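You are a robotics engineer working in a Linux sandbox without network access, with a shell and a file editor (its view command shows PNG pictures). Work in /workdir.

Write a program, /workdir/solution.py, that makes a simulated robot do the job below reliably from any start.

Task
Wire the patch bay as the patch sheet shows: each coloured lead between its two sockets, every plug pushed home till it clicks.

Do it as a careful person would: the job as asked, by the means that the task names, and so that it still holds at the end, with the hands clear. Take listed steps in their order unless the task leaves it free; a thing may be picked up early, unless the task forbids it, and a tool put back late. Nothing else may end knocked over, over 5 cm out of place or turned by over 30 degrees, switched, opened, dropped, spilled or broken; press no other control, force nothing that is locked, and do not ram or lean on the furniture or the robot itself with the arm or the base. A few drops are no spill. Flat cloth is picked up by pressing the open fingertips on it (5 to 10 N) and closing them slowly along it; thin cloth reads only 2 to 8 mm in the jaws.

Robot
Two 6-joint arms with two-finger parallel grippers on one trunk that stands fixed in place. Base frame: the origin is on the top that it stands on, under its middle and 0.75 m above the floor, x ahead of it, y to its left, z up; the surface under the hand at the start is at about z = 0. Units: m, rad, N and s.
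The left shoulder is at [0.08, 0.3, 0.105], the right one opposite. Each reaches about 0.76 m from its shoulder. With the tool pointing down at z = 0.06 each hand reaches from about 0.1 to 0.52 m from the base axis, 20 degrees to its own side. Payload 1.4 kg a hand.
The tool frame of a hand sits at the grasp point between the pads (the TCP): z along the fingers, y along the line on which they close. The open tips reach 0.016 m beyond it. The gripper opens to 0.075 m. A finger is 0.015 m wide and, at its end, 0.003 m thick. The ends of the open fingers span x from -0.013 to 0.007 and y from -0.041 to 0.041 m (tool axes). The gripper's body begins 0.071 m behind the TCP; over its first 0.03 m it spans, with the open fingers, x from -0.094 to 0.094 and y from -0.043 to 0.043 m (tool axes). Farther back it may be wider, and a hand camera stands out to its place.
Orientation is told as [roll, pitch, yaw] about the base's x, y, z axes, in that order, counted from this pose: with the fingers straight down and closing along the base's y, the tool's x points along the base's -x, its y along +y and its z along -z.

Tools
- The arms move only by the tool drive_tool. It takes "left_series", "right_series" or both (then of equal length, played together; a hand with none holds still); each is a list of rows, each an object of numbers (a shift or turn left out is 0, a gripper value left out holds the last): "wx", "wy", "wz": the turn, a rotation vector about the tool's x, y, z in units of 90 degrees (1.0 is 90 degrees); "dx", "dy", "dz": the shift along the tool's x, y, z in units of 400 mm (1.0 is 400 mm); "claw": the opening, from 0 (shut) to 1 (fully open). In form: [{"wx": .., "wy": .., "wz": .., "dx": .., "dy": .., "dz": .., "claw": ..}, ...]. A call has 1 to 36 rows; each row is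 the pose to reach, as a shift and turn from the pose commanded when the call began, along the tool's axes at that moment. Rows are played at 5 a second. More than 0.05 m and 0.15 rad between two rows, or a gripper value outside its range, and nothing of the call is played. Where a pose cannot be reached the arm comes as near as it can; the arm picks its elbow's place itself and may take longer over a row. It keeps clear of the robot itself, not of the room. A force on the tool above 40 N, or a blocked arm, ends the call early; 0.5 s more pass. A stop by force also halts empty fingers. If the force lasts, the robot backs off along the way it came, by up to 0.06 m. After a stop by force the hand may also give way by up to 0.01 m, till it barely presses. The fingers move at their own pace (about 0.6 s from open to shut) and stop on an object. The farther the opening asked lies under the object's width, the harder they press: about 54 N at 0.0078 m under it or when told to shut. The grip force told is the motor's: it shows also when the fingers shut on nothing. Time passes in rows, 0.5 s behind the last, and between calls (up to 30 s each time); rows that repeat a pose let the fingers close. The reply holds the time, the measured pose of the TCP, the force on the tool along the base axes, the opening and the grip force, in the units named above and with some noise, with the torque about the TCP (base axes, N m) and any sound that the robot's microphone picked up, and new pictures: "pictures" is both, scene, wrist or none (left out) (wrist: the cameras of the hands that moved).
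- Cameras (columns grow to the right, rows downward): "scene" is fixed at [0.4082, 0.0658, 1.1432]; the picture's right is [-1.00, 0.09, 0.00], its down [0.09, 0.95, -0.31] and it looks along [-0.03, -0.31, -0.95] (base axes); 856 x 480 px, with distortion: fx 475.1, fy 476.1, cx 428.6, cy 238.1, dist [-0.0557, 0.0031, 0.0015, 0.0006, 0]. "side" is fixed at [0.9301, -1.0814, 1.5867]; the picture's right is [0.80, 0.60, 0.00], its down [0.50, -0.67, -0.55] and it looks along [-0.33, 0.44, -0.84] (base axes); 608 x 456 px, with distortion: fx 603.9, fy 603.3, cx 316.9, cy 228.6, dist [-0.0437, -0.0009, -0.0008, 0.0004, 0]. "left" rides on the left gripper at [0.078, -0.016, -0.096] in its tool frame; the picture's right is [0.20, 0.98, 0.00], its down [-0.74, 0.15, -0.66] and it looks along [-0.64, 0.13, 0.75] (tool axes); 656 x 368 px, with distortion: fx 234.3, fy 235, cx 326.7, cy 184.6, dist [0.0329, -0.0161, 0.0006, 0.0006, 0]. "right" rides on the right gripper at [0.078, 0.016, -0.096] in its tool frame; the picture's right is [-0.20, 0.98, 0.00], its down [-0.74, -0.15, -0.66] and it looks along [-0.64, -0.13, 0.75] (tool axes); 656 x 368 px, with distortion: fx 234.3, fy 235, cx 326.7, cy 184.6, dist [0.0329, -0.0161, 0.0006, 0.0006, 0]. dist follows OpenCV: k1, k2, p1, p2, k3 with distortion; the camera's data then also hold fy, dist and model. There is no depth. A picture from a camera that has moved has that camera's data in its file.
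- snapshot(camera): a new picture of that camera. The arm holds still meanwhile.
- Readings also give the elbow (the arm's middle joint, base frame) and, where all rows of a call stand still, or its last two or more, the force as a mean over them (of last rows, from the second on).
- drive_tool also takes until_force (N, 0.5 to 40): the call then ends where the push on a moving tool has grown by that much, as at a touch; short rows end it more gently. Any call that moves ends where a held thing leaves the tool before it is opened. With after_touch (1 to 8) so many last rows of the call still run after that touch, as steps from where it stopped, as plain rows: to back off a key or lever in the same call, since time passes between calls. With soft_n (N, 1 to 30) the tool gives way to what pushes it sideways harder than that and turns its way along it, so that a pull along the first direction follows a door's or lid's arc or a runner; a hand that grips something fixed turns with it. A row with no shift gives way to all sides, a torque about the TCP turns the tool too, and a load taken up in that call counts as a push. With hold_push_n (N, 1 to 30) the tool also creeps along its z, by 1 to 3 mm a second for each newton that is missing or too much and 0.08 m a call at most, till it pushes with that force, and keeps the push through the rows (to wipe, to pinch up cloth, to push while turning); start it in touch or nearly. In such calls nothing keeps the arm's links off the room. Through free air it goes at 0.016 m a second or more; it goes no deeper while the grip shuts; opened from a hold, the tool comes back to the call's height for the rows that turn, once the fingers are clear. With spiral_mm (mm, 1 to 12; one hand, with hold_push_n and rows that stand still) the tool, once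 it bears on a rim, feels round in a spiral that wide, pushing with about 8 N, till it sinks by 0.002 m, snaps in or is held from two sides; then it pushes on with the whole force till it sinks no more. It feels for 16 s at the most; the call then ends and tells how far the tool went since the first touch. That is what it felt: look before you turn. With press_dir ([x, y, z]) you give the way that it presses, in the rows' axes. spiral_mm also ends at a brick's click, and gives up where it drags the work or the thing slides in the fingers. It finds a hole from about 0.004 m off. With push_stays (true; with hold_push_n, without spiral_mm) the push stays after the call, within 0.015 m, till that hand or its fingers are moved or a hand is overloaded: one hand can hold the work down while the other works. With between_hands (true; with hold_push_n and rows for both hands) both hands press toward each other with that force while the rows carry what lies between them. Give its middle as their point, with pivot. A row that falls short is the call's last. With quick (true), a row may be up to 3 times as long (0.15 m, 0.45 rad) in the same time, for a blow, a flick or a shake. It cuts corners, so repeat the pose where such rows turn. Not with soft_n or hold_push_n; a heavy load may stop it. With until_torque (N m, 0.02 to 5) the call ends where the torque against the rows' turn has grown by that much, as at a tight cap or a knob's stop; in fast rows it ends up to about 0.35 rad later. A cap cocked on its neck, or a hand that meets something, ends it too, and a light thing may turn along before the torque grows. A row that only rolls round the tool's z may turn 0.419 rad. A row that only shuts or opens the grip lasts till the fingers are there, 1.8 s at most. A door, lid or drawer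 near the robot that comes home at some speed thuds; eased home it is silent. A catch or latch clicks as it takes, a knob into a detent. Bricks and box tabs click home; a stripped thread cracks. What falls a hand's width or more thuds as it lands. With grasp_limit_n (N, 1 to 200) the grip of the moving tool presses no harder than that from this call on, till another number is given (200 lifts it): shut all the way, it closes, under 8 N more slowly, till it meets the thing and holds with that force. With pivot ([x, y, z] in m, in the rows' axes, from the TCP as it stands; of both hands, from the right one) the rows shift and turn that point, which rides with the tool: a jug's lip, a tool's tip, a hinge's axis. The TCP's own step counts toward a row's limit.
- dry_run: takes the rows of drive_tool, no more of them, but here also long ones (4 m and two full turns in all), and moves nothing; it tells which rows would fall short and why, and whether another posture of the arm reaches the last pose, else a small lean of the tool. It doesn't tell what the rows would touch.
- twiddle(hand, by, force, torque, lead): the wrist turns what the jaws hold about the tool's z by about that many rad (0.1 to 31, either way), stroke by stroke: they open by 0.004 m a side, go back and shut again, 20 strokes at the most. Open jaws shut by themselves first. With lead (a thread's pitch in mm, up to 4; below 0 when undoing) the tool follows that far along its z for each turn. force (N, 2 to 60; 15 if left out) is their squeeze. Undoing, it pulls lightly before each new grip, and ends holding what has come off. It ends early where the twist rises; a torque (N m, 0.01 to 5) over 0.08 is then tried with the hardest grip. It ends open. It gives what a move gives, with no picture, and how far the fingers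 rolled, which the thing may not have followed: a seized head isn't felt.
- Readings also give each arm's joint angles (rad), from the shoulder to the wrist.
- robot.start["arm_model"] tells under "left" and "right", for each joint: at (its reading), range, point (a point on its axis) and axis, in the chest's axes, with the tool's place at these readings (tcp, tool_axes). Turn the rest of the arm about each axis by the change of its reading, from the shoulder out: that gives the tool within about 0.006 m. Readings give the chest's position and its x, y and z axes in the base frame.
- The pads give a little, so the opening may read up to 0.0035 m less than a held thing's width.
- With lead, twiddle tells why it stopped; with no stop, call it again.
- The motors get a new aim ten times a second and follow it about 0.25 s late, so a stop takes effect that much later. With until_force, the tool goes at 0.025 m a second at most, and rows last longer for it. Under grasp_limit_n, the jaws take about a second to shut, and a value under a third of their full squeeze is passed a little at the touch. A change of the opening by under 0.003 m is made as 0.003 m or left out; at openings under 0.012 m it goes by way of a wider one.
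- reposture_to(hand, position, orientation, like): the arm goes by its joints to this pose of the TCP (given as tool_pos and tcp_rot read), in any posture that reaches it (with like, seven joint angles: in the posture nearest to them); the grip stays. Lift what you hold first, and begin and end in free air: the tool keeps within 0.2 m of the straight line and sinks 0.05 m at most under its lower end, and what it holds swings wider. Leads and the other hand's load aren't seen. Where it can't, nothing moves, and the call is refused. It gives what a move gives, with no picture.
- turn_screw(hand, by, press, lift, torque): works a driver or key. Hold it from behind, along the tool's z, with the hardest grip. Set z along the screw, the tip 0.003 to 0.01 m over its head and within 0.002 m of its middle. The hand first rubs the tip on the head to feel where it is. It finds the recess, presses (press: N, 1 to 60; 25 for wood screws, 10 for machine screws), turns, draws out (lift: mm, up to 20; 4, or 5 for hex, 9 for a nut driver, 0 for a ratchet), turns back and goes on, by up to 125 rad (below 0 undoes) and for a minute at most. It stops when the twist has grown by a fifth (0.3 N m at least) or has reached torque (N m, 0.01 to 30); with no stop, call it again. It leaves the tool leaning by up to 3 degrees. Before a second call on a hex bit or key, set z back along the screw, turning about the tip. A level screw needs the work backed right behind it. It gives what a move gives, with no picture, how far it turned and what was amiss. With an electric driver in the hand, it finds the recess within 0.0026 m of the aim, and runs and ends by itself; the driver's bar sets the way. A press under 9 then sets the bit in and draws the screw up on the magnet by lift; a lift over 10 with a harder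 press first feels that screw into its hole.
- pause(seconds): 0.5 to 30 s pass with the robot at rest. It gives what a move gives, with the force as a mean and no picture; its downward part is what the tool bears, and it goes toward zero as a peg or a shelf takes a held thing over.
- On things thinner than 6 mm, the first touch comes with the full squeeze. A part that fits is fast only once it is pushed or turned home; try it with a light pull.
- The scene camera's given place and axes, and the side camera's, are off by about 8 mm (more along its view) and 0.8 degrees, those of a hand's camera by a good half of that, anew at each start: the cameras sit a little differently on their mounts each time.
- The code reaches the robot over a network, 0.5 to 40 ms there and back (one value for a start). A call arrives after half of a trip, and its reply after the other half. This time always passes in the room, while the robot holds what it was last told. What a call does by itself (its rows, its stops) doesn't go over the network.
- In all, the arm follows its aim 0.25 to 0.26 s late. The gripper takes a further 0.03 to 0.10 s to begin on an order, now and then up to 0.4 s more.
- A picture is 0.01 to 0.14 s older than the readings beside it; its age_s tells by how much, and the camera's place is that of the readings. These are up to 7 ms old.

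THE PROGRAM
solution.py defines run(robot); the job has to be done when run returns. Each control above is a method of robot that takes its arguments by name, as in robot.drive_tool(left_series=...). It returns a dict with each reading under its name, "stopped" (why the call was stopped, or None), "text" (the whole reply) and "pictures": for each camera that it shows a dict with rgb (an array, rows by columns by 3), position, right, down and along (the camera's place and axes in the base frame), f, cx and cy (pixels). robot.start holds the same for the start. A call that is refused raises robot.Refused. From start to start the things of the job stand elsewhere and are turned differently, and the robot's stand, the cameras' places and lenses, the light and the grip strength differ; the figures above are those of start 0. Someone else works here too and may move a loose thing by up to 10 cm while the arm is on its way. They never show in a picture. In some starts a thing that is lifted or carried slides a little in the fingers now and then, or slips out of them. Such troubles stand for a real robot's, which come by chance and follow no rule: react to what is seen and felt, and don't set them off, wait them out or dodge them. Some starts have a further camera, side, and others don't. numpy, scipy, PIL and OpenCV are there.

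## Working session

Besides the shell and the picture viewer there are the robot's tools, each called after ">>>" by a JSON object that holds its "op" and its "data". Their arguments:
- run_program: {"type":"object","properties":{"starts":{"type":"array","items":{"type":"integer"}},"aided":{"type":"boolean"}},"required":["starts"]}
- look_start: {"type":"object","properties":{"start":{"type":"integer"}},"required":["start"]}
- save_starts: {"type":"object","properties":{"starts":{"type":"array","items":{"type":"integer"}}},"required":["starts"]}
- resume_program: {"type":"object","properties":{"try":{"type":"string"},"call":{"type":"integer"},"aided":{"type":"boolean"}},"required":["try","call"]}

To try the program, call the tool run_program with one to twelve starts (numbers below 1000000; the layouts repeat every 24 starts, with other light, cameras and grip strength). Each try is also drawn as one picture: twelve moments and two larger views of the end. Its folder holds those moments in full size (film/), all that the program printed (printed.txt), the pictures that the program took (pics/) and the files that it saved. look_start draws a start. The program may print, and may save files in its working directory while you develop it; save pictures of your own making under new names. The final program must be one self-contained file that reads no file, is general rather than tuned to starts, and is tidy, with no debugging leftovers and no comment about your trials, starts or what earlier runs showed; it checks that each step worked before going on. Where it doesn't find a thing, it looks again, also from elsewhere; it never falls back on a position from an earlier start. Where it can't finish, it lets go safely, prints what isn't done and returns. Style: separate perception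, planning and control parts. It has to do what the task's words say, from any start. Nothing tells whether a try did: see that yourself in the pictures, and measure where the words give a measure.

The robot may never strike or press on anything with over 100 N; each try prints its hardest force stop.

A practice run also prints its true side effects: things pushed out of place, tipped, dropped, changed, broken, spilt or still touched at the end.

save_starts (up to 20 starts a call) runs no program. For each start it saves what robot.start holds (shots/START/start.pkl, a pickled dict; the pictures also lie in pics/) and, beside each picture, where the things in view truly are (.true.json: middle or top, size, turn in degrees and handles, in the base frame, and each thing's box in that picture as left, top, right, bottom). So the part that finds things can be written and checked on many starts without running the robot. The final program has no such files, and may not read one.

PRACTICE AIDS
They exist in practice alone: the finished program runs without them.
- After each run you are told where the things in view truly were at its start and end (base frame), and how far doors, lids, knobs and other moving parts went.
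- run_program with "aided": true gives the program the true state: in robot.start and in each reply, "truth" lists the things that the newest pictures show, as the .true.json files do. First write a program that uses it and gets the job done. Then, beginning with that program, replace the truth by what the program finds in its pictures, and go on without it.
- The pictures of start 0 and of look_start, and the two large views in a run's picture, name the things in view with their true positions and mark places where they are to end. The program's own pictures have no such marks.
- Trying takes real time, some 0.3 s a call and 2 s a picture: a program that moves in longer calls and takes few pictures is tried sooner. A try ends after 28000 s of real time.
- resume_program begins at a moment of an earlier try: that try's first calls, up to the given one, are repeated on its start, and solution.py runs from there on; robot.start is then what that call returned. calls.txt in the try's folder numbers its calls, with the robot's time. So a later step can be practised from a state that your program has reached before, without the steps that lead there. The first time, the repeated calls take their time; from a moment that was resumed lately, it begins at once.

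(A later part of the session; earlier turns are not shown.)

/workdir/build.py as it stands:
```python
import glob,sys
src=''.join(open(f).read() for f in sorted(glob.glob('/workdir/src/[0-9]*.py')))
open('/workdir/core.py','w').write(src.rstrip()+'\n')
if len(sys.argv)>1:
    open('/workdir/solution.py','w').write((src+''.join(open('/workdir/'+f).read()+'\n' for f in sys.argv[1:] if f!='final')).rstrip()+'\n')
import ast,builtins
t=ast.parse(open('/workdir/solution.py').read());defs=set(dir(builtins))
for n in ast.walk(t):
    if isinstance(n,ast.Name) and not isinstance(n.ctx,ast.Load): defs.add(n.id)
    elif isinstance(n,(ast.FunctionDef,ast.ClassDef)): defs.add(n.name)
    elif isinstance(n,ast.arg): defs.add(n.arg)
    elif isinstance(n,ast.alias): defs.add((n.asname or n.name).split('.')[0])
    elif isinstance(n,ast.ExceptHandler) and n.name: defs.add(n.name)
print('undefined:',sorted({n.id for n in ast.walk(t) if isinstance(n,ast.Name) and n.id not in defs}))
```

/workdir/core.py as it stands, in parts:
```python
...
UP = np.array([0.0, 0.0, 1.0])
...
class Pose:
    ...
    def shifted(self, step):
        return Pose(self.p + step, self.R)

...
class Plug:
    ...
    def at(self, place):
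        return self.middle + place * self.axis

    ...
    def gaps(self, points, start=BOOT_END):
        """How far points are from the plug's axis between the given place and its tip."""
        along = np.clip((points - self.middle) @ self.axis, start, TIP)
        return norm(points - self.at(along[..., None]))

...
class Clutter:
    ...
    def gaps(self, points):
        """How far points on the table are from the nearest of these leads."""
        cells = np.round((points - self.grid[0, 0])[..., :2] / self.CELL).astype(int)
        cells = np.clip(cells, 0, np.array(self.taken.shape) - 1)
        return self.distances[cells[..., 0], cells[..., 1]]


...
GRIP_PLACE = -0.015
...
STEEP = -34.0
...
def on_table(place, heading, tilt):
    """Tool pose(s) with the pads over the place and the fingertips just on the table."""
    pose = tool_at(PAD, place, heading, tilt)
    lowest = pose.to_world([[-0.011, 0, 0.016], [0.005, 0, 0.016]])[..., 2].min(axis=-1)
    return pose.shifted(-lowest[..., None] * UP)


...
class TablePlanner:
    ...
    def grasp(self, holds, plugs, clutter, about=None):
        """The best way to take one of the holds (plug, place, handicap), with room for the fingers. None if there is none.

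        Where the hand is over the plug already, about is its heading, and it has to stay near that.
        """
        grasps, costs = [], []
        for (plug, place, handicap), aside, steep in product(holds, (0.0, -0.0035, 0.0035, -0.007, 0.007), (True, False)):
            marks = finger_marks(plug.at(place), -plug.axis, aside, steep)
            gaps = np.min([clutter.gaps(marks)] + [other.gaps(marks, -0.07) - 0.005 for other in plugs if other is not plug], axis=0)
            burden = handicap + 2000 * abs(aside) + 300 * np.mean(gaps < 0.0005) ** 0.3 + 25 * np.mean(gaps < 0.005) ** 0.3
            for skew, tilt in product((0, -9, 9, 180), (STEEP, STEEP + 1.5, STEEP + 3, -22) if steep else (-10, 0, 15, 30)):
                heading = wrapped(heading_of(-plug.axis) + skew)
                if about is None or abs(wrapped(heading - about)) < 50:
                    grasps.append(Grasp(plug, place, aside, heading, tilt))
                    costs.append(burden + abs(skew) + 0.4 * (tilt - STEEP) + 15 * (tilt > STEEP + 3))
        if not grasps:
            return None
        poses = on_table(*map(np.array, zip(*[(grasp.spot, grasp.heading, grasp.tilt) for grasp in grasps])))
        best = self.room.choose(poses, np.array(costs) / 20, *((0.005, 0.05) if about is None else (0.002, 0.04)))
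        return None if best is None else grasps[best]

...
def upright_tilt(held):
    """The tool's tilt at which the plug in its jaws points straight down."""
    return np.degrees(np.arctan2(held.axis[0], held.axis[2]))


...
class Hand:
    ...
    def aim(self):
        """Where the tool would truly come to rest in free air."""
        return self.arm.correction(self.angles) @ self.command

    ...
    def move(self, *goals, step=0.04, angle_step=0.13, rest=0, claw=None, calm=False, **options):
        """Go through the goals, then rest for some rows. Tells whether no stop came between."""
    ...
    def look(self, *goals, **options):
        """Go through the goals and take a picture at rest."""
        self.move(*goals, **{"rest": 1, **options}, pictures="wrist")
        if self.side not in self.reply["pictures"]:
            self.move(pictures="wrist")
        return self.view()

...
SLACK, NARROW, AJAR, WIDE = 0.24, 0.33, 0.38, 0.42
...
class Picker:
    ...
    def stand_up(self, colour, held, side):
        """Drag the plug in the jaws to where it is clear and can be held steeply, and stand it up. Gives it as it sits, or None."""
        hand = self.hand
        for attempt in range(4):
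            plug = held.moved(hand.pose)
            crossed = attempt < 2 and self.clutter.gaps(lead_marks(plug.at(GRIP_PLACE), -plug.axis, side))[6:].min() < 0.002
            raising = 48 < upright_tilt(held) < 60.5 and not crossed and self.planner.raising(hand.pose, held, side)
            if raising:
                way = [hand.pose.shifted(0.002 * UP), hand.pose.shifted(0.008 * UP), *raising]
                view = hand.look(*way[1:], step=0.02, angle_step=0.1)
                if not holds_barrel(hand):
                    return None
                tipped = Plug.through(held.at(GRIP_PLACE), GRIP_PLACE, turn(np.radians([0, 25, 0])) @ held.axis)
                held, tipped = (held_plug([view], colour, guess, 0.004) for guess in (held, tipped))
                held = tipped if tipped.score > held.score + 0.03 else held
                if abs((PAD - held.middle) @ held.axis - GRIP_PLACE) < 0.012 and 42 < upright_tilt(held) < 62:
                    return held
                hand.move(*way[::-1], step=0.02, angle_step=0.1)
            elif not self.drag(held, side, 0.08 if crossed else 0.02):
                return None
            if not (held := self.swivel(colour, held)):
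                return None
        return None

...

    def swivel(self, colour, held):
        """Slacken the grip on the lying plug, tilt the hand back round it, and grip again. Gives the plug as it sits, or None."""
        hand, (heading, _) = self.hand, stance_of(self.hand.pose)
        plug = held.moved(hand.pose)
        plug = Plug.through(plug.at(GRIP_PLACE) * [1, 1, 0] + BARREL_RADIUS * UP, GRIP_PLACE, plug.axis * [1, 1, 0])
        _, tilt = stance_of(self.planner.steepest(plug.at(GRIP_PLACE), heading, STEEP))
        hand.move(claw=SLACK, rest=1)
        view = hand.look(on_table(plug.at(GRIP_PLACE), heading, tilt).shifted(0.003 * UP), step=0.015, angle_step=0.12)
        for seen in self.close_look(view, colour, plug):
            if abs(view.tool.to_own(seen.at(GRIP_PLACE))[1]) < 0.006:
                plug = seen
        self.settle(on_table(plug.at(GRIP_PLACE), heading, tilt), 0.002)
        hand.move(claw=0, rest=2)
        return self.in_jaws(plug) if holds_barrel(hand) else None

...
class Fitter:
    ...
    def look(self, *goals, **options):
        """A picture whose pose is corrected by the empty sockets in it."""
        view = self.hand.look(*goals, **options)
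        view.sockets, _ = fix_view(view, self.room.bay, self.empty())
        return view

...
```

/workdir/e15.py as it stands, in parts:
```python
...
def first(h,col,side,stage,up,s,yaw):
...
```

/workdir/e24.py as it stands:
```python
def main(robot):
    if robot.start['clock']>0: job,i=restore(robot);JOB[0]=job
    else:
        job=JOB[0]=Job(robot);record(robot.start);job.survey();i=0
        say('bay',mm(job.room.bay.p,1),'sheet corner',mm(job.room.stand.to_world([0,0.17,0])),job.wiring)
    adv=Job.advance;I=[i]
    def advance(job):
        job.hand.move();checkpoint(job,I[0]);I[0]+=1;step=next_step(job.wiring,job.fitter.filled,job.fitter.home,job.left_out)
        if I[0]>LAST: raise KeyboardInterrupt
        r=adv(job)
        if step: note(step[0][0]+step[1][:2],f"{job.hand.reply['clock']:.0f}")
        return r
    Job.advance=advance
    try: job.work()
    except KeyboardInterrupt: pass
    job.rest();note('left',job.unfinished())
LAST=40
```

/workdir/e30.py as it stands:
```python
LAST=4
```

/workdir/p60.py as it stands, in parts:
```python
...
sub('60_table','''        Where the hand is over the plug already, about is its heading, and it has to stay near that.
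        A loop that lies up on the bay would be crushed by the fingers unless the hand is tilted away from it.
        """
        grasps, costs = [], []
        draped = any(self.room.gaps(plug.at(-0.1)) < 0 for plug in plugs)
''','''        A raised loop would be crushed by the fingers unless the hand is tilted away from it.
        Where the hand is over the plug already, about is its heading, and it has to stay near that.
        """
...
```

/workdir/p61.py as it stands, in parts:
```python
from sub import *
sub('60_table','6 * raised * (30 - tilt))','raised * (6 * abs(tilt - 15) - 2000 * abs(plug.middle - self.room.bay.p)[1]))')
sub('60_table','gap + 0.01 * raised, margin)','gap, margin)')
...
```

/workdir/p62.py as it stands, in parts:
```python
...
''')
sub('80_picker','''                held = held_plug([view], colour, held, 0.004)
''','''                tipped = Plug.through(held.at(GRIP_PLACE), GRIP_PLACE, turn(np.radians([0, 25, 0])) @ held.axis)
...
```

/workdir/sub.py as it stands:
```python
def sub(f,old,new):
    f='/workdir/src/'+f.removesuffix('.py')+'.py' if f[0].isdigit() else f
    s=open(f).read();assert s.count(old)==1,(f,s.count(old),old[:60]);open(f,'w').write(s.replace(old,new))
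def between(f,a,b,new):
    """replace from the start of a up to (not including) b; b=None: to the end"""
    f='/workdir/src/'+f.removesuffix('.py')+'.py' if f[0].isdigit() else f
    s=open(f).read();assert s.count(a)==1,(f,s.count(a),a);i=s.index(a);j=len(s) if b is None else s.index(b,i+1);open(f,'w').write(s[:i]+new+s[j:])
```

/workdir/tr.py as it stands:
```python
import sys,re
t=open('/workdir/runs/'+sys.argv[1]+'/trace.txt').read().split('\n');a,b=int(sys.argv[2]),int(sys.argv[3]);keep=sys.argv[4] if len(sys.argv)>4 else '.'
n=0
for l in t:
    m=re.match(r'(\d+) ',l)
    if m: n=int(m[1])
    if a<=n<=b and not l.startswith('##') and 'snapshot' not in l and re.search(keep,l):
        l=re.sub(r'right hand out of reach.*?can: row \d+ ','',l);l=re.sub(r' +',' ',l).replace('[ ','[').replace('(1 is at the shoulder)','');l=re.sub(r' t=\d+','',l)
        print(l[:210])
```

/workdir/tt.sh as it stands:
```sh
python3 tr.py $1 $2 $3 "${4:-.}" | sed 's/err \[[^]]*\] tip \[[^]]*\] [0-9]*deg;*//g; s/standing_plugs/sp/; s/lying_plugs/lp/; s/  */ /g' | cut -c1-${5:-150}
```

View /workdir/v/a.png

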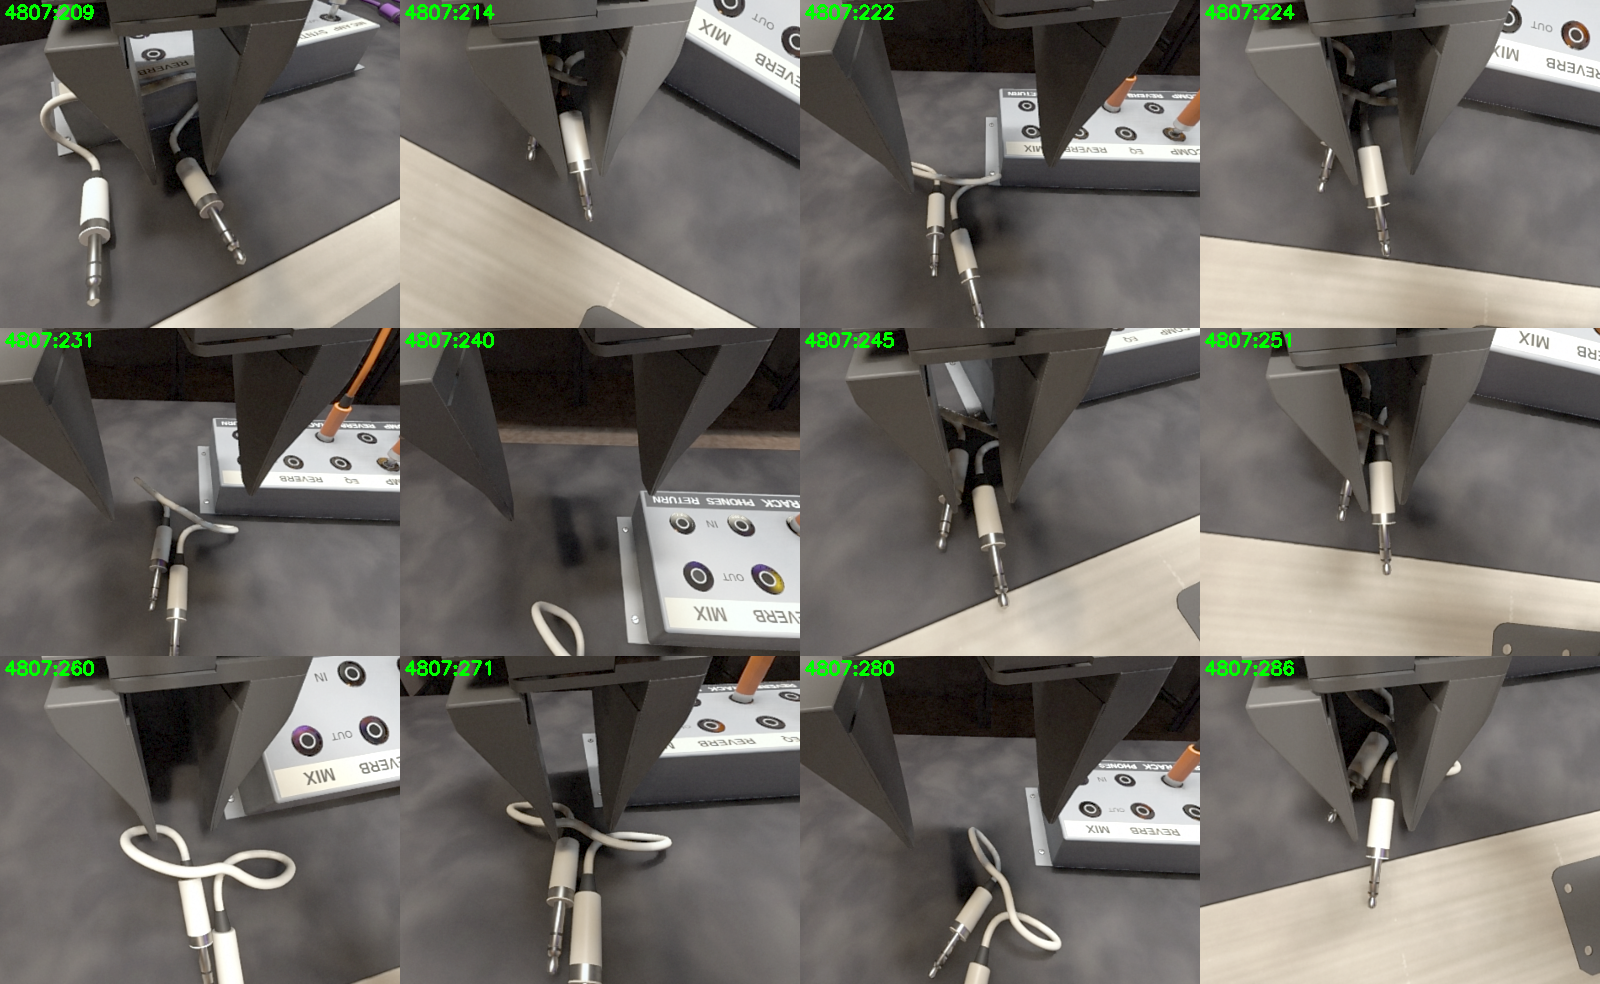

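```bash
cd /workdir && cat > p63.py <<'EOF'
from sub import *
sub('60_table','''        Where the hand is over the plug already, about is its heading, and it has to stay near that.
        """
        grasps, costs = [], []
''','''        A loop that lies up on the bay would be crushed by the fingers unless the hand is tilted away from it.
        Where the hand is over the plug already, about is its heading, and it has to stay near that.
        """
        grasps, costs = [], []
        draped = any(self.room.gaps(plug.at(-0.1)) < -0.005 for plug in plugs)
''')
sub('60_table','(-10, 0, 15, 30))','(-10, 0, 10, 20, 30))')
sub('60_table','+ 15 * (tilt > STEEP + 3))','+ 15 * (tilt > STEEP + 3) + 6 * draped * abs(tilt - 20))')
sub('80_picker','''            if not (held := self.swivel(colour, held)):''','''            if not (held := self.swivel(colour, held, bool(raising) and upright_tilt(held) > 66)):''')
sub('80_picker','''    def swivel(self, colour, held):
        """Slacken the grip on the lying plug, tilt the hand back round it, and grip again. Gives the plug as it sits, or None."""
''','''    def swivel(self, colour, held, tipped):
        """Slacken the grip on the lying plug, tilt the hand back round it, and grip again. Gives the plug as it sits, or None.

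        A plug that a kink in its cable has tipped up is pressed flat with the fingertips first.
        """
''')
sub('80_picker','''        view = hand.look(on_table(plug.at(GRIP_PLACE), heading, tilt).shifted(0.003 * UP), step=0.015, angle_step=0.12)
''','''        if tipped:
            hand.move(on_table(plug.at(-0.008), heading, tilt).shifted(0.035 * UP), step=0.015)
            hand.move(claw=0.1, rest=1)
            hand.move(hand.aim.shifted(-0.029 * UP), step=0.008, rest=1)
        view = hand.look(on_table(plug.at(GRIP_PLACE), heading, tilt).shifted(0.003 * UP), step=0.015, angle_step=0.12, claw=SLACK)
''')
EOF
python3 p63.py; python3 build.py dev.py e24.py e30.py
```

```text
undefined: []
```

>>> {"op": "resume_program", "data": {"try": "053_start4807", "call": 203, "aided": true}}

```text
start 4807: the program ran to its end; ended at 516 s after 63 calls; force stops 0; side effects: none; picture: runs/059_start4807/film.png
truly, at the start (base frame, m): purple patch lead middle [0.394, -0.646, 0.004]; purple jack plug middle [0.294, -0.627, 0.007], turned 66.0 degrees; purple jack plug middle [0.314, -0.583, 0.007], turned 66.0 degrees; yellow patch lead middle [0.297, -0.539, 0.004]; yellow jack plug middle [0.198, -0.512, 0.007], turned 60.0 degrees; yellow jack plug middle [0.222, -0.471, 0.007], turned 60.0 degrees; white patch lead middle [0.231, -0.197, 0.049]; white jack plug middle [0.171, -0.209, 0.007], turned 83.0 degrees; white jack plug middle [0.177, -0.162, 0.007], turned 83.0 degrees; blue patch lead middle [0.311, 0.051, 0.004]; blue jack plug middle [0.231, -0.013, 0.007], turned 115.0 degrees; blue jack plug middle [0.211, 0.031, 0.007], turned 115.0 degrees; orange patch lead middle [0.381, 0.134, 0.004]; orange jack plug middle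 [0.28, 0.146, 0.007], turned 70.0 degrees; orange jack plug middle [0.297, 0.191, 0.007], turned 70.0 degrees; valve holder middle [0.2, 0.48, 0.012], turned 90.0 degrees
truly, at the end (base frame, m): purple patch lead middle [0.394, -0.646, 0.004]; purple jack plug middle [0.294, -0.627, 0.007], turned 66.0 degrees; purple jack plug middle [0.314, -0.583, 0.007], turned 66.0 degrees; yellow patch lead middle [0.303, -0.357, 0.156]; yellow jack plug middle [0.271, -0.355, 0.065], turned 43.0 degrees; yellow jack plug middle [0.309, -0.354, 0.054], turned 23.0 degrees; white patch lead middle [0.241, -0.058, 0.025]; white jack plug middle [0.203, -0.118, 0.007], turned 113.0 degrees; white jack plug middle [0.161, -0.08, 0.007], turned 79.0 degrees; blue patch lead middle [0.306, -0.403, 0.155]; blue jack plug middle [0.271, -0.398, 0.066], turned 47.0 degrees; blue jack plug middle [0.309, -0.397, 0.054], turned 34.0 degrees; orange patch lead middle [0.304, -0.294, 0.155]; orange jack plug middle [0.271, -0.312, 0.064], turned 50.0 degrees; orange jack plug middle [0.309, -0.269, 0.054], turned 21.0 degrees; burnt valve middle [0.2, 0.48, 0.044], turned 90.0 degrees
resume 053_start4807/ck_0203_347.1_0.2592_-0.2235.pkl 0.0
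261 Setback: the white lead would not stand on the bay ; bwh 514 ; left ['yellow', 'orange', 'purple', 'blue', 'white']
cpu 19
```

```bash
cd /workdir; ls runs | tail -5; sh tt.sh 059_start4807 207 261 "" 170 | tail -70
```

```text
055_start4807
056_start4807
057_start4807
058_start4807
059_start4807
 < find_standing None
237 set_in.land p=[277 -258 272] -24/56/-0 e=[-0 -2 -5] w=12.0 
238 set_in.land p=[270 -250 126] -44/44/-0 e=[-1 -1 -5] w=12.0 
 sp white [279 -197 77]/31 0.77 [292 -234 78]/34 0.72 T:[269 -246 108]/23 [294 -200 53]/81
 sp white [296 -203 64]/65 0.84 [278 -223 57]/75 0.81 T:[269 -246 108]/23 [294 -200 53]/81
 < find_standing None
239 set_in.land p=[269 -268 111] -45/57/1 e=[-0 1 -3] w=12.0 
 held th=61 [10.7 1.1 23.7] 1.03 tip [270.9 -265.8 55.2] lean 3.9 n 1 fix [1.3 0.3 1.2] T:[271 -266 94]/11 [293 -201 53]/82
 sp white [309 -235 82]/25 0.74 [329 -240 82]/14 0.66 T:[271 -266 94]/11 [293 -201 53]/82
 sp white [281 -220 62]/68 0.86 [229 -231 69]/54 0.72 T:[271 -266 94]/11 [293 -201 53]/82
 < find_standing None
240 set_in.land p=[271 -233 273] -24/56/1 e=[0 -0 -4] w=12.0 
241 set_in.land p=[264 -227 127] -44/44/-0 e=[-1 0 -5] w=12.0 
 sp white [276 -209 78]/34 0.77 [256 -201 78]/32 0.74 T:[264 -222 108]/23 [275 -167 55]/63
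 sp white [260 -193 66]/61 0.88 [269 -183 71]/49 0.73 T:[264 -222 108]/23 [275 -167 55]/63
 < find_standing None
242 set_in.land p=[268 -267 111] -45/61/1 e=[0 2 -3] w=12.0 
 held th=61 [10.8 0.6 24.7] 1.06 tip [273.1 -267.9 55.3] lean 0.6 n 1 fix [1.4 0.4 1.8] T:[272 -266 94]/8 [286 -185 53]/81
 sp white [368 -256 80]/30 0.81 [345 -250 78]/34 0.81 T:[272 -266 94]/8 [286 -185 53]/81
 sp white [373 -255 79]/30 0.84 [344 -250 79]/35 0.82 T:[272 -266 94]/8 [286 -185 53]/81
 < find_standing None
243 set_in.land p=[250 -246 275] -26/57/6 e=[2 0 -3] w=12.0 
244 set_in.land p=[237 -239 128] -44/45/0 e=[0 0 -4] w=12.0 
 sp white [251 -237 79]/28 0.75 [266 -209 80]/25 0.70 T:[237 -233 110]/23 [248 -191 55]/69
 sp white [235 -307 64]/63 0.84 [280 -217 69]/56 0.81 T:[237 -233 110]/23 [248 -191 55]/69
 < find_standing None
245 set_in.land p=[268 -265 110] -45/60/1 e=[-0 3 -4] w=12.0 
 held th=63 [10.8 0.6 24.4] 1.05 tip [271.2 -265.3 54.2] lean 2.1 n 1 fix [1.3 0.4 1.3] T:[270 -264 93]/8 [259 -200 53]/81
 sp white [344 -248 78]/33 0.84 [365 -253 80]/30 0.84 T:[270 -264 93]/8 [259 -200 53]/81
 sp white [364 -259 79]/29 0.82 [344 -255 78]/32 0.82 T:[270 -264 93]/8 [259 -200 53]/81
 < find_standing None
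246 set_in.land p=[276 -257 272] -24/56/-1 e=[-2 -1 -5] w=12.0 
247 set_in.land p=[270 -252 128] -44/45/-1 e=[-1 -2 -3] w=12.0 
 sp white [286 -210 76]/39 0.84 T:[269 -247 110]/24 [304 -221 63]/64
 sp white [306 -223 62]/65 1.01 [287 -212 76]/34 0.83 T:[269 -247 110]/24 [304 -221 63]/64
 < find_standing P([305.7 -222.6 62.3] [-0.29 0.86 -0.42] 1.01)
248 set_in.land p=[291 -292 270] -24/56/-1 e=[1 -1 -7] w=12.0 
249 set_in.land p=[283 -286 127] -45/44/1 e=[-0 -2 -4] w=12.0 
 sp white [264 -246 80]/26 0.72 [292 -233 80]/29 0.70 T:[283 -281 109]/24 [317 -247 58]/74
 sp white [258 -272 61]/71 0.79 [238 -271 71]/50 0.73 T:[283 -281 109]/24 [317 -247 58]/74
 < find_standing None
250 set_in.land p=[269 -270 111] -45/62/1 e=[1 -2 -3] w=12.0 
 held th=63 [10.6 0.4 24.7] 1.05 tip [274.0 -271.5 56.1] lean 0.6 n 1 fix [1.7 0.5 2.0] T:[273 -270 95]/6 [314 -244 63]/64
 sp white [337 -248 76]/39 0.83 [357 -260 77]/34 0.72 T:[273 -270 95]/6 [314 -244 63]/64
 sp white [337 -251 75]/39 0.85 [331 -260 67]/58 0.73 T:[273 -270 95]/6 [314 -244 63]/64
 < find_standing None
 < land (P([10.6 0.4 24.7] [0.89 -0. 0.45] 1.05), None)
251 bring.set_in p=[265 -272 387] -9/63/0 e=[-1 -2 -5] w=12.0 
252 set_in.land p=[266 -254 273] -25/63/1 e=[-2 -0 -4] w=12.0 
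253 set_in.land p=[262 -247 129] -44/51/-0 e=[-2 -1 -3] w=12.0 
 sp white [290 -224 75]/33 0.76 [279 -215 78]/30 0.68 T:[263 -244 111]/17 [298 -225 63]/64
 sp white [298 -226 63]/65 1.03 T:[263 -244 111]/17 [298 -225 63]/64
 < find_standing P([297.8 -225.8 62.9] [-0.52 0.74 -0.43] 1.03)
254 set_in.land p=[295 -282 270] -23/62/-1 e=[-2 -1 -7] w=12.0 
255 set_in.land p=[292 -274 128] -45/51/0 e=[0 -0 -4] w=12.0 
 sp white [299 -237 79]/30 0.78 [311 -245 79]/33 0.71 T:[293 -271 110]/18 [326 -252 61]/65
 sp white [329 -255 59]/64 1.04 [316 -248 75]/39 0.76 T:[293 -271 110]/18 [326 -252 61]/65
 < find_standing P([329.3 -255.1 58.7] [-0.49 0.75 -0.44] 1.04)
256 set_in.land p=[270 -268 112] -44/63/0 e=[2 -1 -3] w=12.0 
 held th=66 [10.4 0.3 24.6] 1.05 tip [273.4 -268.7 56.8] lean 3.3 n 1 fix [1.3 0.3 1.9] T:[273 -268 95]/5 [318 -252 67]/53
 sp white [332 -247 76]/37 0.90 [276 -260 80]/30 0.74 T:[273 -268 95]/5 [318 -252 67]/53
 sp white [319 -253 65]/53 0.97 [327 -245 75]/43 0.95 T:[273 -268 95]/5 [318 -252 67]/53
 < find_standing P([318.5 -252.5 65.2] [-0.35 0.72 -0.6 ] 0.97)
 < land (P([10.4 0.3 24.6] [0.92 0.01 0.4 ] 1.05), P([318.5 -252.5 65.2] [-0.35 0.72 -0.6 ] 0.97))
257 bring.set_in p=[261 -271 386] -14/66/0 e=[-3 -4 -6] w=12.0 
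 < set_in (P([10.4 0.3 24.6] [0.92 0.01 0.4 ] 1.05), False)
258 bring.lay_down p=[144 -117 226] 25/67/1 e=[1 -1 -1] w=12.0 
259 bring.lay_down p=[218 -114 34] 20/-1/0 e=[0 1 -3] w=12.0 
260 leave.let_go p=[219 -114 33] 20/-1/0 e=[1 1 -3] w=28.0 
261 leave.let_go p=[219 -115 66] 20/-1/0 e=[1 -1 -4] w=28.0 
```

```bash
cd /workdir; ls -d src_* ; ls p6*.py p5*.py; diff -ru src_052 src | head -330
```

```text
src_034
src_036
src_039
src_043
src_045
src_046
src_052
src_057
p50.py
p51.py
p53.py
p54.py
p55.py
p56.py
p57.py
p58.py
p59.py
p60.py
p61.py
p62.py
p63.py
diff -ru src_052/35_sheet.py src/35_sheet.py
--- src_052/35_sheet.py	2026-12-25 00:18:55.335343825 +0000
+++ src/35_sheet.py	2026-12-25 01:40:34.586177436 +0000
@@ -33,20 +33,24 @@
     return best[1], best[0]
 
 
-def dot_colours(view, stand):
-    """For each dot of the diagram, how well it fits each colour or is blank; nothing where it is hidden."""
-    face = stand @ CARD_FACE
+def read_dots(view, stand):
+    """The stand, slid sideways till the dots of the diagram match, and how well each of those fits each colour or is blank.
+
+    A dot that is hidden fits nothing.
+    """
     angles = np.radians(np.arange(0, 360, 30))
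     circle = np.column_stack([np.cos(angles), np.sin(angles), 0 * angles])
-    shifts = plane_grid(0.006, 0.008, 0.002).reshape(-1, 1, 1, 3)
-    inner, outer = (face.to_world(shifts + CARD_DOTS[:, None] + radius * circle) for radius in (0.005, 0.0135))
-    logs = np.median(view.sample(view.logs, inner), axis=2) - np.median(view.sample(view.logs, outer), axis=2)
-    best = np.argmax(norm(view.sample(view.logs, inner) - np.median(view.sample(view.logs, outer), axis=2, keepdims=True))
-                     .min(axis=2).clip(0, 0.6).sum(axis=1))
-    logs, shown = logs[best], view.sample(view.open, inner[best]).min(axis=1) > 0.9
+    shifts = plane_grid(0.006, 0.076, 0.002).reshape(-1, 3)
+    inner, outer = ((stand @ CARD_FACE).to_world(shifts[:, None, None] + CARD_DOTS[:, None] + radius * circle)
+                    for radius in (0.005, 0.0135))
+    rings = view.sample(view.logs, inner) - np.median(view.sample(view.logs, outer), axis=2, keepdims=True)
+    shown = view.sample(view.open, inner).min(axis=2) > 0.9
+    best = np.argmax((shown * (norm(rings).min(axis=2).clip(0, 0.6) - 0.15)).sum(axis=1) - 6 * abs(shifts[:, 1]))
+    logs = np.median(rings[best], axis=1)
     light, plain = logs.mean(axis=1), colour_match(logs, "grey")
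     fits = [colour_match(logs, colour) if HUES[colour] else plain * ramp(light, 0.05, 0.25) for colour in HUES]
-    return np.column_stack(fits + [plain * ramp(light, -0.15, -0.4)]) * shown[:, None]
+    fits = np.column_stack(fits + [plain * ramp(light, -0.15, -0.4)]) * shown[best, :, None]
+    return stand @ Pose(shifts[best] * [0, 1, 0]), fits
 
 
 def wiring_of(fits):
diff -ru src_052/55_room.py src/55_room.py
--- src_052/55_room.py	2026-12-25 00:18:55.335453955 +0000
+++ src/55_room.py	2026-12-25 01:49:30.306475781 +0000
@@ -87,19 +87,20 @@
         burden = np.full(poses.p.shape[:-1], np.inf)
         clear = self.clearance(poses) > gap
         if clear.any():
-            joints, reached = self.arm.posture(poses[clear], margin)
+            joints, reached = self.arm.posture(poses[clear], np.broadcast_to(margin, clear.shape)[clear, None])
             axis = joints[:, 1, None] + UPPER_ARM[:, :1] * (joints[:, 2] - joints[:, 1])[:, None]
             burden[clear] = np.where(reached, 100 * (UPPER_ARM[:, 1] - self.stand_gaps(axis)).max(axis=-1, initial=0), np.inf)
         return burden
 
-    def choose(self, paths, costs, gap, margin):
+    def choose(self, paths, costs, gap, margin, tolerated=0.0):
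         """The number of the path, or single pose, whose cost and worst burden add up to the least. None if none will do."""
         order, best, least = np.argsort(costs, kind="stable"), None, np.inf
         for start in range(0, len(order), 60):
             batch = order[start:start + 60]
             if costs[batch[0]] >= least:
                 break
-            totals = costs[batch] + self.burden(paths[batch], gap, margin).reshape(len(batch), -1).max(axis=1)
+            burdens = self.burden(paths[batch], gap, margin).reshape(len(batch), -1) - tolerated
+            totals = costs[batch] + burdens.max(axis=1, initial=0)
             if totals.min() < least:
                 best, least = batch[totals.argmin()], totals.min()
         return best
diff -ru src_052/60_table.py src/60_table.py
--- src_052/60_table.py	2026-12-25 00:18:55.335357765 +0000
+++ src/60_table.py	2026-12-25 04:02:00.160414928 +0000
@@ -74,25 +74,27 @@
         return None if best is None else poses[best]
 
     def steepest(self, place, heading, least):
-        """The pose with the pads at the place that is tilted back as far as the wrist allows."""
+        """The pose with the pads at the place that is tilted back as far as the wrist and the room allow."""
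         poses = tool_at(PAD, place, heading, np.arange(least, 45.0))
-        return poses[int(self.room.arm.posture(poses, 0.05)[1].argmax())]
+        return poses[int((2 * self.room.arm.posture(poses, 0.05)[1] + (self.room.clearance(poses) > -0.002)).argmax())]
 
     def grasp(self, holds, plugs, clutter, about=None):
         """The best way to take one of the holds (plug, place, handicap), with room for the fingers. None if there is none.
 
+        A loop that lies up on the bay would be crushed by the fingers unless the hand is tilted away from it.
         Where the hand is over the plug already, about is its heading, and it has to stay near that.
         """
         grasps, costs = [], []
+        draped = any(self.room.gaps(plug.at(-0.1)) < -0.005 for plug in plugs)
         for (plug, place, handicap), aside, steep in product(holds, (0.0, -0.0035, 0.0035, -0.007, 0.007), (True, False)):
             marks = finger_marks(plug.at(place), -plug.axis, aside, steep)
             gaps = np.min([clutter.gaps(marks)] + [other.gaps(marks, -0.07) - 0.005 for other in plugs if other is not plug], axis=0)
             burden = handicap + 2000 * abs(aside) + 300 * np.mean(gaps < 0.0005) ** 0.3 + 25 * np.mean(gaps < 0.005) ** 0.3
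-            for skew, tilt in product((0, -9, 9, 180), (STEEP, STEEP + 1.5, STEEP + 3, -22) if steep else (-10, 0, 15, 30)):
+            for skew, tilt in product((0, -9, 9, 180), (STEEP, STEEP + 1.5, STEEP + 3, -22) if steep else (-10, 0, 10, 20, 30)):
                 heading = wrapped(heading_of(-plug.axis) + skew)
                 if about is None or abs(wrapped(heading - about)) < 50:
                     grasps.append(Grasp(plug, place, aside, heading, tilt))
-                    costs.append(burden + abs(skew) + 0.4 * (tilt - STEEP) + 15 * (tilt > STEEP + 3))
+                    costs.append(burden + abs(skew) + 0.4 * (tilt - STEEP) + 15 * (tilt > STEEP + 3) + 6 * draped * abs(tilt - 20))
         if not grasps:
             return None
         poses = on_table(*map(np.array, zip(*[(grasp.spot, grasp.heading, grasp.tilt) for grasp in grasps])))
@@ -158,11 +160,23 @@
         return None if best is None else list(paths[best])
 
 
-def carry_pose(room, point, place, heading, tilt):
-    """The reachable pose that comes nearest to having that point of the tool at the place, so turned, with no roll."""
+def carrying(room, start, held, place, heights):
+    """Poses that take the upright plug from the start through those heights over a place, or as near as the arm allows.
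+
+    The hand turns little, and not so that the elbow swings back into the sheet on the way.
+    """
     tries = grid_of(np.arange(0.0, 0.13, 0.015), np.arange(-100.0, 101.0, 5.0), [0.0, 5.0, 10.0])
-    poses = tool_at(point, place + tries[:, :1] * ahead(heading_of(place - room.shoulder)), heading + tries[:, 1], tilt + tries[:, 2])
-    return room.best_of(poses, abs(tries) @ [1000.0, 0.4, 2.0] / 30, 0.005)
+    parts, costs, poses = np.linspace(0.25, 1, 4)[:, None], abs(tries) @ [800.0, 0.6, 2.0] / 30, [start]
+    for height in heights:
+        tolerated = np.clip(room.burden(Pose.stack(poses[-1:]), -1.0, -0.1)[0] + 0.3, 1.2, 3.0)
+        before = np.append(poses[-1].to_world(held.tip), stance_of(poses[-1]))
+        places = place * [1, 1, 0] + height * UP + tries[:, :1] * ahead(heading_of(place - room.shoulder))
+        ends = np.column_stack([places, before[3] + tries[:, 1], upright_tilt(held) + tries[:, 2]])
+        stations = before + parts * (ends - before)[:, None]
+        paths = tool_at(held.tip, stations[..., :3], stations[..., 3], stations[..., 4])
+        best = room.choose(paths, costs, 0.002, np.array([-0.1, -0.1, -0.1, 0.03]), tolerated)
+        poses.append(room.best_of(paths[:, -1], costs, 0.005) if best is None else paths[best, -1])
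+    return poses[1:]
 
 
 def upright_tilt(held):
diff -ru src_052/65_wiring.py src/65_wiring.py
--- src_052/65_wiring.py	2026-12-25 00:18:55.335468365 +0000
+++ src/65_wiring.py	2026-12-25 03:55:43.851225545 +0000
@@ -59,10 +59,28 @@
     return headings[merit.argmax()]
 
 
+def descending(room, held, place, heading):
+    """Poses that lower the held plug toward a place on the bay. In the last the hand nods, to show where its partner's tip is."""
+    low, pivot = tool_at(held.tip, place + 0.035 * UP, heading, upright_tilt(held)), held.at(-0.06)
+    high = carrying(room, low, held, place, (place[2] + 0.125, place[2] + 0.175, CARRY_HEIGHT))
+    return [*high[::-1], low, tool_at(pivot, low.to_world(pivot) - 0.007 * UP, heading, upright_tilt(held) - 12)]
+
+
+def within_play(room, place, hole):
+    """The place, or the nearest from which the held plug can be moved over the hole and the arm isn't cramped."""
+    place = hole + (place - hole) * min(1, 0.06 / norm(place - hole))
+    return place + max(0, -0.045 - room.bay.to_own(place)[0]) * room.bay.R[:, 0]
+
+
 def rests_in(plug, hole):
     return norm((plug.tip - hole)[:2]) < 0.006 and plug.tip[2] < hole[2] - 0.002
 
 
+def within_lean(plug, most):
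+    """Whether a standing plug leans no more than that. One whose tip is caught in a socket may lean farther."""
+    return plug.lean < most + 18 * (plug.tip[2] < BAY_HEIGHT - 0.002)
+
+
 def will_stand(plug, hole, partner, misses):
     """Whether a plug that was to drop into the hole can be left so. After some misses it may stand upright, clear of its partner."""
     return rests_in(plug, hole) or plug.lean < 4 * (misses - 1) and norm((plug.at(GRIP_PLACE) - partner)[:2]) > 0.028
diff -ru src_052/75_scout.py src/75_scout.py
--- src_052/75_scout.py	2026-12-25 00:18:55.335373195 +0000
+++ src/75_scout.py	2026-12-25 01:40:59.494057832 +0000
@@ -37,7 +37,7 @@
                  (-0.01, 0.05, 0.09, 0, 20, -15), (0.02, 0.07, 0.11, -40, 5, 0), (0.03, 0.0, 0.11, 60, 10, 0),
                  (0.03, 0.0, 0.11, -60, 10, 0), (0.0, 0.0, 0.11, 0, 10, 0))
     # Places of the tool from the foot of the sheet, headings and tilts.
-    SHEET_LOOKS = ((0.16, 0.1, 0.18, -100, 30), (0.16, 0.2, 0.18, -80, 20), (0.2, 0.0, 0.2, -105, 25), (0.2, -0.1, 0.2, -115, 20))
+    SHEET_LOOKS = ((0.16, 0.1, 0.18, -100, 30), (0.16, 0.2, 0.18, -80, 20), (0.18, 0.07, 0.17, -100, 35), (0.18, 0.15, 0.16, -95, 25))
     # Places on the table, from the bay's middle, where a lead is looked for when the scene camera doesn't show it.
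     TABLE_LOOKS = ((-0.08, 0.2), (-0.08, 0.36), (0.05, 0.42), (0.05, 0.22), (0.04, -0.22), (0.07, -0.36), (-0.06, -0.22), (-0.1, 0.0))
 
@@ -87,7 +87,7 @@
         """The pose of the sheet's stand, and the two sockets of each colour."""
         hand, place = self.hand, bay.p * [1, 1, 0]
         hand.move(Pose(place + [0.01, 0.3, 0.16], attitude(45, 20)))
-        fits, stand = np.zeros((len(SOCKETS), len(HUES) + 1)), None
+        readings, stand = [], None
         for look in (None,) + self.SHEET_LOOKS:
             guess = stand or Pose(place + [-0.13, -0.25, 0.0])
             if look:
@@ -97,11 +97,13 @@
             else:
                 view = self.scene()
                 self.overviews.append(view)
-            seen = survey_card(view, guess, (0.02, 0.025), 0) if stand else survey_card(view, guess, (0.22, 0.45), 40)
-            if seen:
-                stand, fits = stand or seen, fits + dot_colours(view, seen)
-                if wiring_of(fits):
-                    return stand, wiring_of(fits)
+            if seen := survey_card(view, guess, (0.02, 0.06), 0) if stand else survey_card(view, guess, (0.22, 0.45), 40):
+                readings.insert(0, read_dots(view, seen))
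+                stand, _ = max(readings, key=lambda reading: reading[1].max(axis=1).sum())
+                for fits in np.cumsum([fits for _, fits in readings], axis=0):
+                    if wiring := wiring_of(fits):
+                        return stand, wiring
+        hand.move(Pose(place + [0.03, 0.1, 0.2], attitude(-30, 20)))
         raise Trouble("the patch sheet could not be read")
 
     def find_lead(self, room, planner, colour, hints=()):
diff -ru src_052/80_picker.py src/80_picker.py
--- src_052/80_picker.py	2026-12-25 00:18:55.335387155 +0000
+++ src/80_picker.py	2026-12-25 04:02:00.160997809 +0000
@@ -12,11 +12,7 @@
 
 def hoisting(hand, room, held):
     """Poses that lift the held plug till its partner hangs clear above the other leads."""
-    poses = [hand.aim]
-    for height in (0.14, 0.24, CARRY_HEIGHT):
-        place = poses[-1].to_world(held.tip) * [1, 1, 0] + height * UP
-        poses.append(carry_pose(room, held.tip, place, stance_of(poses[-1])[0], upright_tilt(held)))
-    return poses[1:]
+    return carrying(room, hand.aim, held, hand.aim.to_world(held.tip), (0.14, 0.24, CARRY_HEIGHT))
 
 
 class Picker:
@@ -117,13 +113,15 @@
                 view = hand.look(*way[1:], step=0.02, angle_step=0.1)
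                 if not holds_barrel(hand):
                     return None
-                held = held_plug([view], colour, held, 0.004)
+                tipped = Plug.through(held.at(GRIP_PLACE), GRIP_PLACE, turn(np.radians([0, 25, 0])) @ held.axis)
+                held, tipped = (held_plug([view], colour, guess, 0.004) for guess in (held, tipped))
+                held = tipped if tipped.score > held.score + 0.03 else held
                 if abs((PAD - held.middle) @ held.axis - GRIP_PLACE) < 0.012 and 42 < upright_tilt(held) < 62:
                     return held
                 hand.move(*way[::-1], step=0.02, angle_step=0.1)
             elif not self.drag(held, side, 0.08 if crossed else 0.02):
                 return None
-            if not (held := self.swivel(colour, held)):
+            if not (held := self.swivel(colour, held, bool(raising) and upright_tilt(held) > 66)):
                 return None
         return None
 
@@ -136,14 +134,21 @@
                       step=0.015, angle_step=0.08)
         return bool(path) and hand.width > 0.002
 
-    def swivel(self, colour, held):
-        """Slacken the grip on the lying plug, tilt the hand back round it, and grip again. Gives the plug as it sits, or None."""
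+    def swivel(self, colour, held, tipped):
+        """Slacken the grip on the lying plug, tilt the hand back round it, and grip again. Gives the plug as it sits, or None.
+
+        A plug that a kink in its cable has tipped up is pressed flat with the fingertips first.
+        """
         hand, (heading, _) = self.hand, stance_of(self.hand.pose)
         plug = held.moved(hand.pose)
         plug = Plug.through(plug.at(GRIP_PLACE) * [1, 1, 0] + BARREL_RADIUS * UP, GRIP_PLACE, plug.axis * [1, 1, 0])
         _, tilt = stance_of(self.planner.steepest(plug.at(GRIP_PLACE), heading, STEEP))
         hand.move(claw=SLACK, rest=1)
-        view = hand.look(on_table(plug.at(GRIP_PLACE), heading, tilt).shifted(0.003 * UP), step=0.015, angle_step=0.12)
+        if tipped:
+            hand.move(on_table(plug.at(-0.008), heading, tilt).shifted(0.035 * UP), step=0.015)
+            hand.move(claw=0.1, rest=1)
+            hand.move(hand.aim.shifted(-0.029 * UP), step=0.008, rest=1)
+        view = hand.look(on_table(plug.at(GRIP_PLACE), heading, tilt).shifted(0.003 * UP), step=0.015, angle_step=0.12, claw=SLACK)
         for seen in self.close_look(view, colour, plug):
             if abs(view.tool.to_own(seen.at(GRIP_PLACE))[1]) < 0.006:
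                 plug = seen
@@ -170,9 +175,7 @@
         hand, way = self.hand, self.planner.laying(held, side, self.clutter)
         if way is None:
             raise Trouble("there is no room on the table to lay a lead down")
-        place = way[0].to_world(held.tip) * [1, 1, 0]
-        hand.move(*(carry_pose(self.room, held.tip, place + height * UP, *stance_of(way[0])) for height in (CARRY_HEIGHT, 0.24, 0.17)),
-                  step=0.03, calm=True)
+        hand.move(*carrying(self.room, way[0], held, way[0].to_world(held.tip), (0.17, 0.24, CARRY_HEIGHT))[::-1], step=0.03, calm=True)
         hand.move(*way, step=0.02, angle_step=0.1)
         self.leave(colour)
 
diff -ru src_052/85_fitter.py src/85_fitter.py
--- src_052/85_fitter.py	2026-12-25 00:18:55.335483375 +0000
+++ src/85_fitter.py	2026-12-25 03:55:43.853535628 +0000
@@ -3,7 +3,7 @@
 # =============================================================================
 
 # Where the tip of a lead's free plug hangs from the held one (ahead, aside), and how far from it that plug stands upright.
-HANGING_APART, STANDING_APART = np.array([0.009, 0.041]), 0.057
+HANGING_APART, STANDING_APART = np.array([0.005, 0.045]), 0.057
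 PRESS_TILT = 15.0
 
 
@@ -44,40 +44,40 @@
         hand, (hole, spot) = self.hand, self.room.holes[[number, beside]]
         axes = ahead(heading + np.array([0, 90 * side]))
         place = spot - HANGING_APART @ axes
-        way = [carry_pose(self.room, held.tip, place * [1, 1, 0] + CARRY_HEIGHT * UP, heading, upright_tilt(held))]
-        guesses = cycle(np.array([(-0.02, 0.012), (-0.01, -0.025), (0.03, 0.013)]) @ axes)
+        top, *descent = descending(self.room, held, place, heading)
+        way, descent = [top], [pose.shifted(-place) for pose in descent]
+        guesses = cycle(np.array([(-0.02, 0.012), (-0.012, -0.028), (0.032, 0.016)]) @ axes)
         for attempt in range(self.LANDINGS):
-            way += [carry_pose(self.room, held.tip, place + height * UP, heading, upright_tilt(held)) for height in (0.175, 0.125)]
-            hand.move(*way[:-1], step=0.025, calm=True, rest=1)
+            hand.move(*way, descent[0].shifted(place), step=0.025, calm=True, rest=1)
             self.check_held(colour)
             self.full_width = hand.width
-            view = self.look(way[-1], self.upright(held, place + 0.035 * UP, heading), step=0.02, angle_step=0.08, calm=True)
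-            free = self.find_standing(view, colour, spot, 0.035, place)
+            view = self.look(*(pose.shifted(place) for pose in descent[1:]), step=0.02, angle_step=0.08, calm=True)
+            free = self.find_standing(view, colour, spot, 0.035, place, 0.93)
             last = attempt == self.LANDINGS - 1
-            if last or not free or free.score < 1 or will_stand(free, spot, hole, attempt):
+            if last or not free or will_stand(free, spot, hole, attempt):
                 view = self.look(self.upright(held, place + 0.02 * UP, heading), self.upright(held, hole + 0.012 * UP, heading), step=0.012)
                 self.check_held(colour)
-                held, free = held_plug([view], colour, held, 0.004), self.find_standing(view, colour, spot, 0.035, hole)
+                held, free = held_plug([view], colour, held, 0.004), self.find_standing(view, colour, spot, 0.035, hole, 0.93)
                 if last or free and will_stand(free, spot, hole, attempt):
                     return held, free
-            way = [self.upright(held, place + 0.11 * UP, heading)]
-            place = place + (landing_shift(free, spot) if free else next(guesses))
-            place = hole + (place - hole) * min(1, 0.06 / norm(place - hole))
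+            way = [descent[1].shifted(place)]
+            place = within_play(self.room, place + (landing_shift(free, spot) if free else next(guesses)), hole)
 
-    def find_standing(self, view, colour, spot, reach, shun):
-        """The plug that rests on the bay or in a socket round the spot, other than that over shun."""
+    def find_standing(self, view, colour, spot, reach, shun, least):
+        """The plug that rests on the bay or in a socket round the spot, other than that over shun, if it scores enough."""
         plugs = []
-        for reach, most_lean, enough in ((reach, 27, 1.0), (0.06, 65, 0.8)):
+        for reach, most_lean, enough in ((reach, 30, 1.1), (0.06, 65, least)):
             plugs += [plug for plug in standing_plugs(view, colour, spot, reach, self.room.holes[self.empty()], most_lean)
                       if norm((plug.middle - shun)[:2]) > 0.018]
-            if plugs and distinct(plugs)[0].score > enough:
-                return distinct(plugs)[0]
+            best = max(plugs, key=lambda plug: plug.score, default=None)
+            if best and best.score > enough - 0.07 * (enough < 1 and norm((best.tip - spot)[:2]) < 0.005):
+                return best
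```

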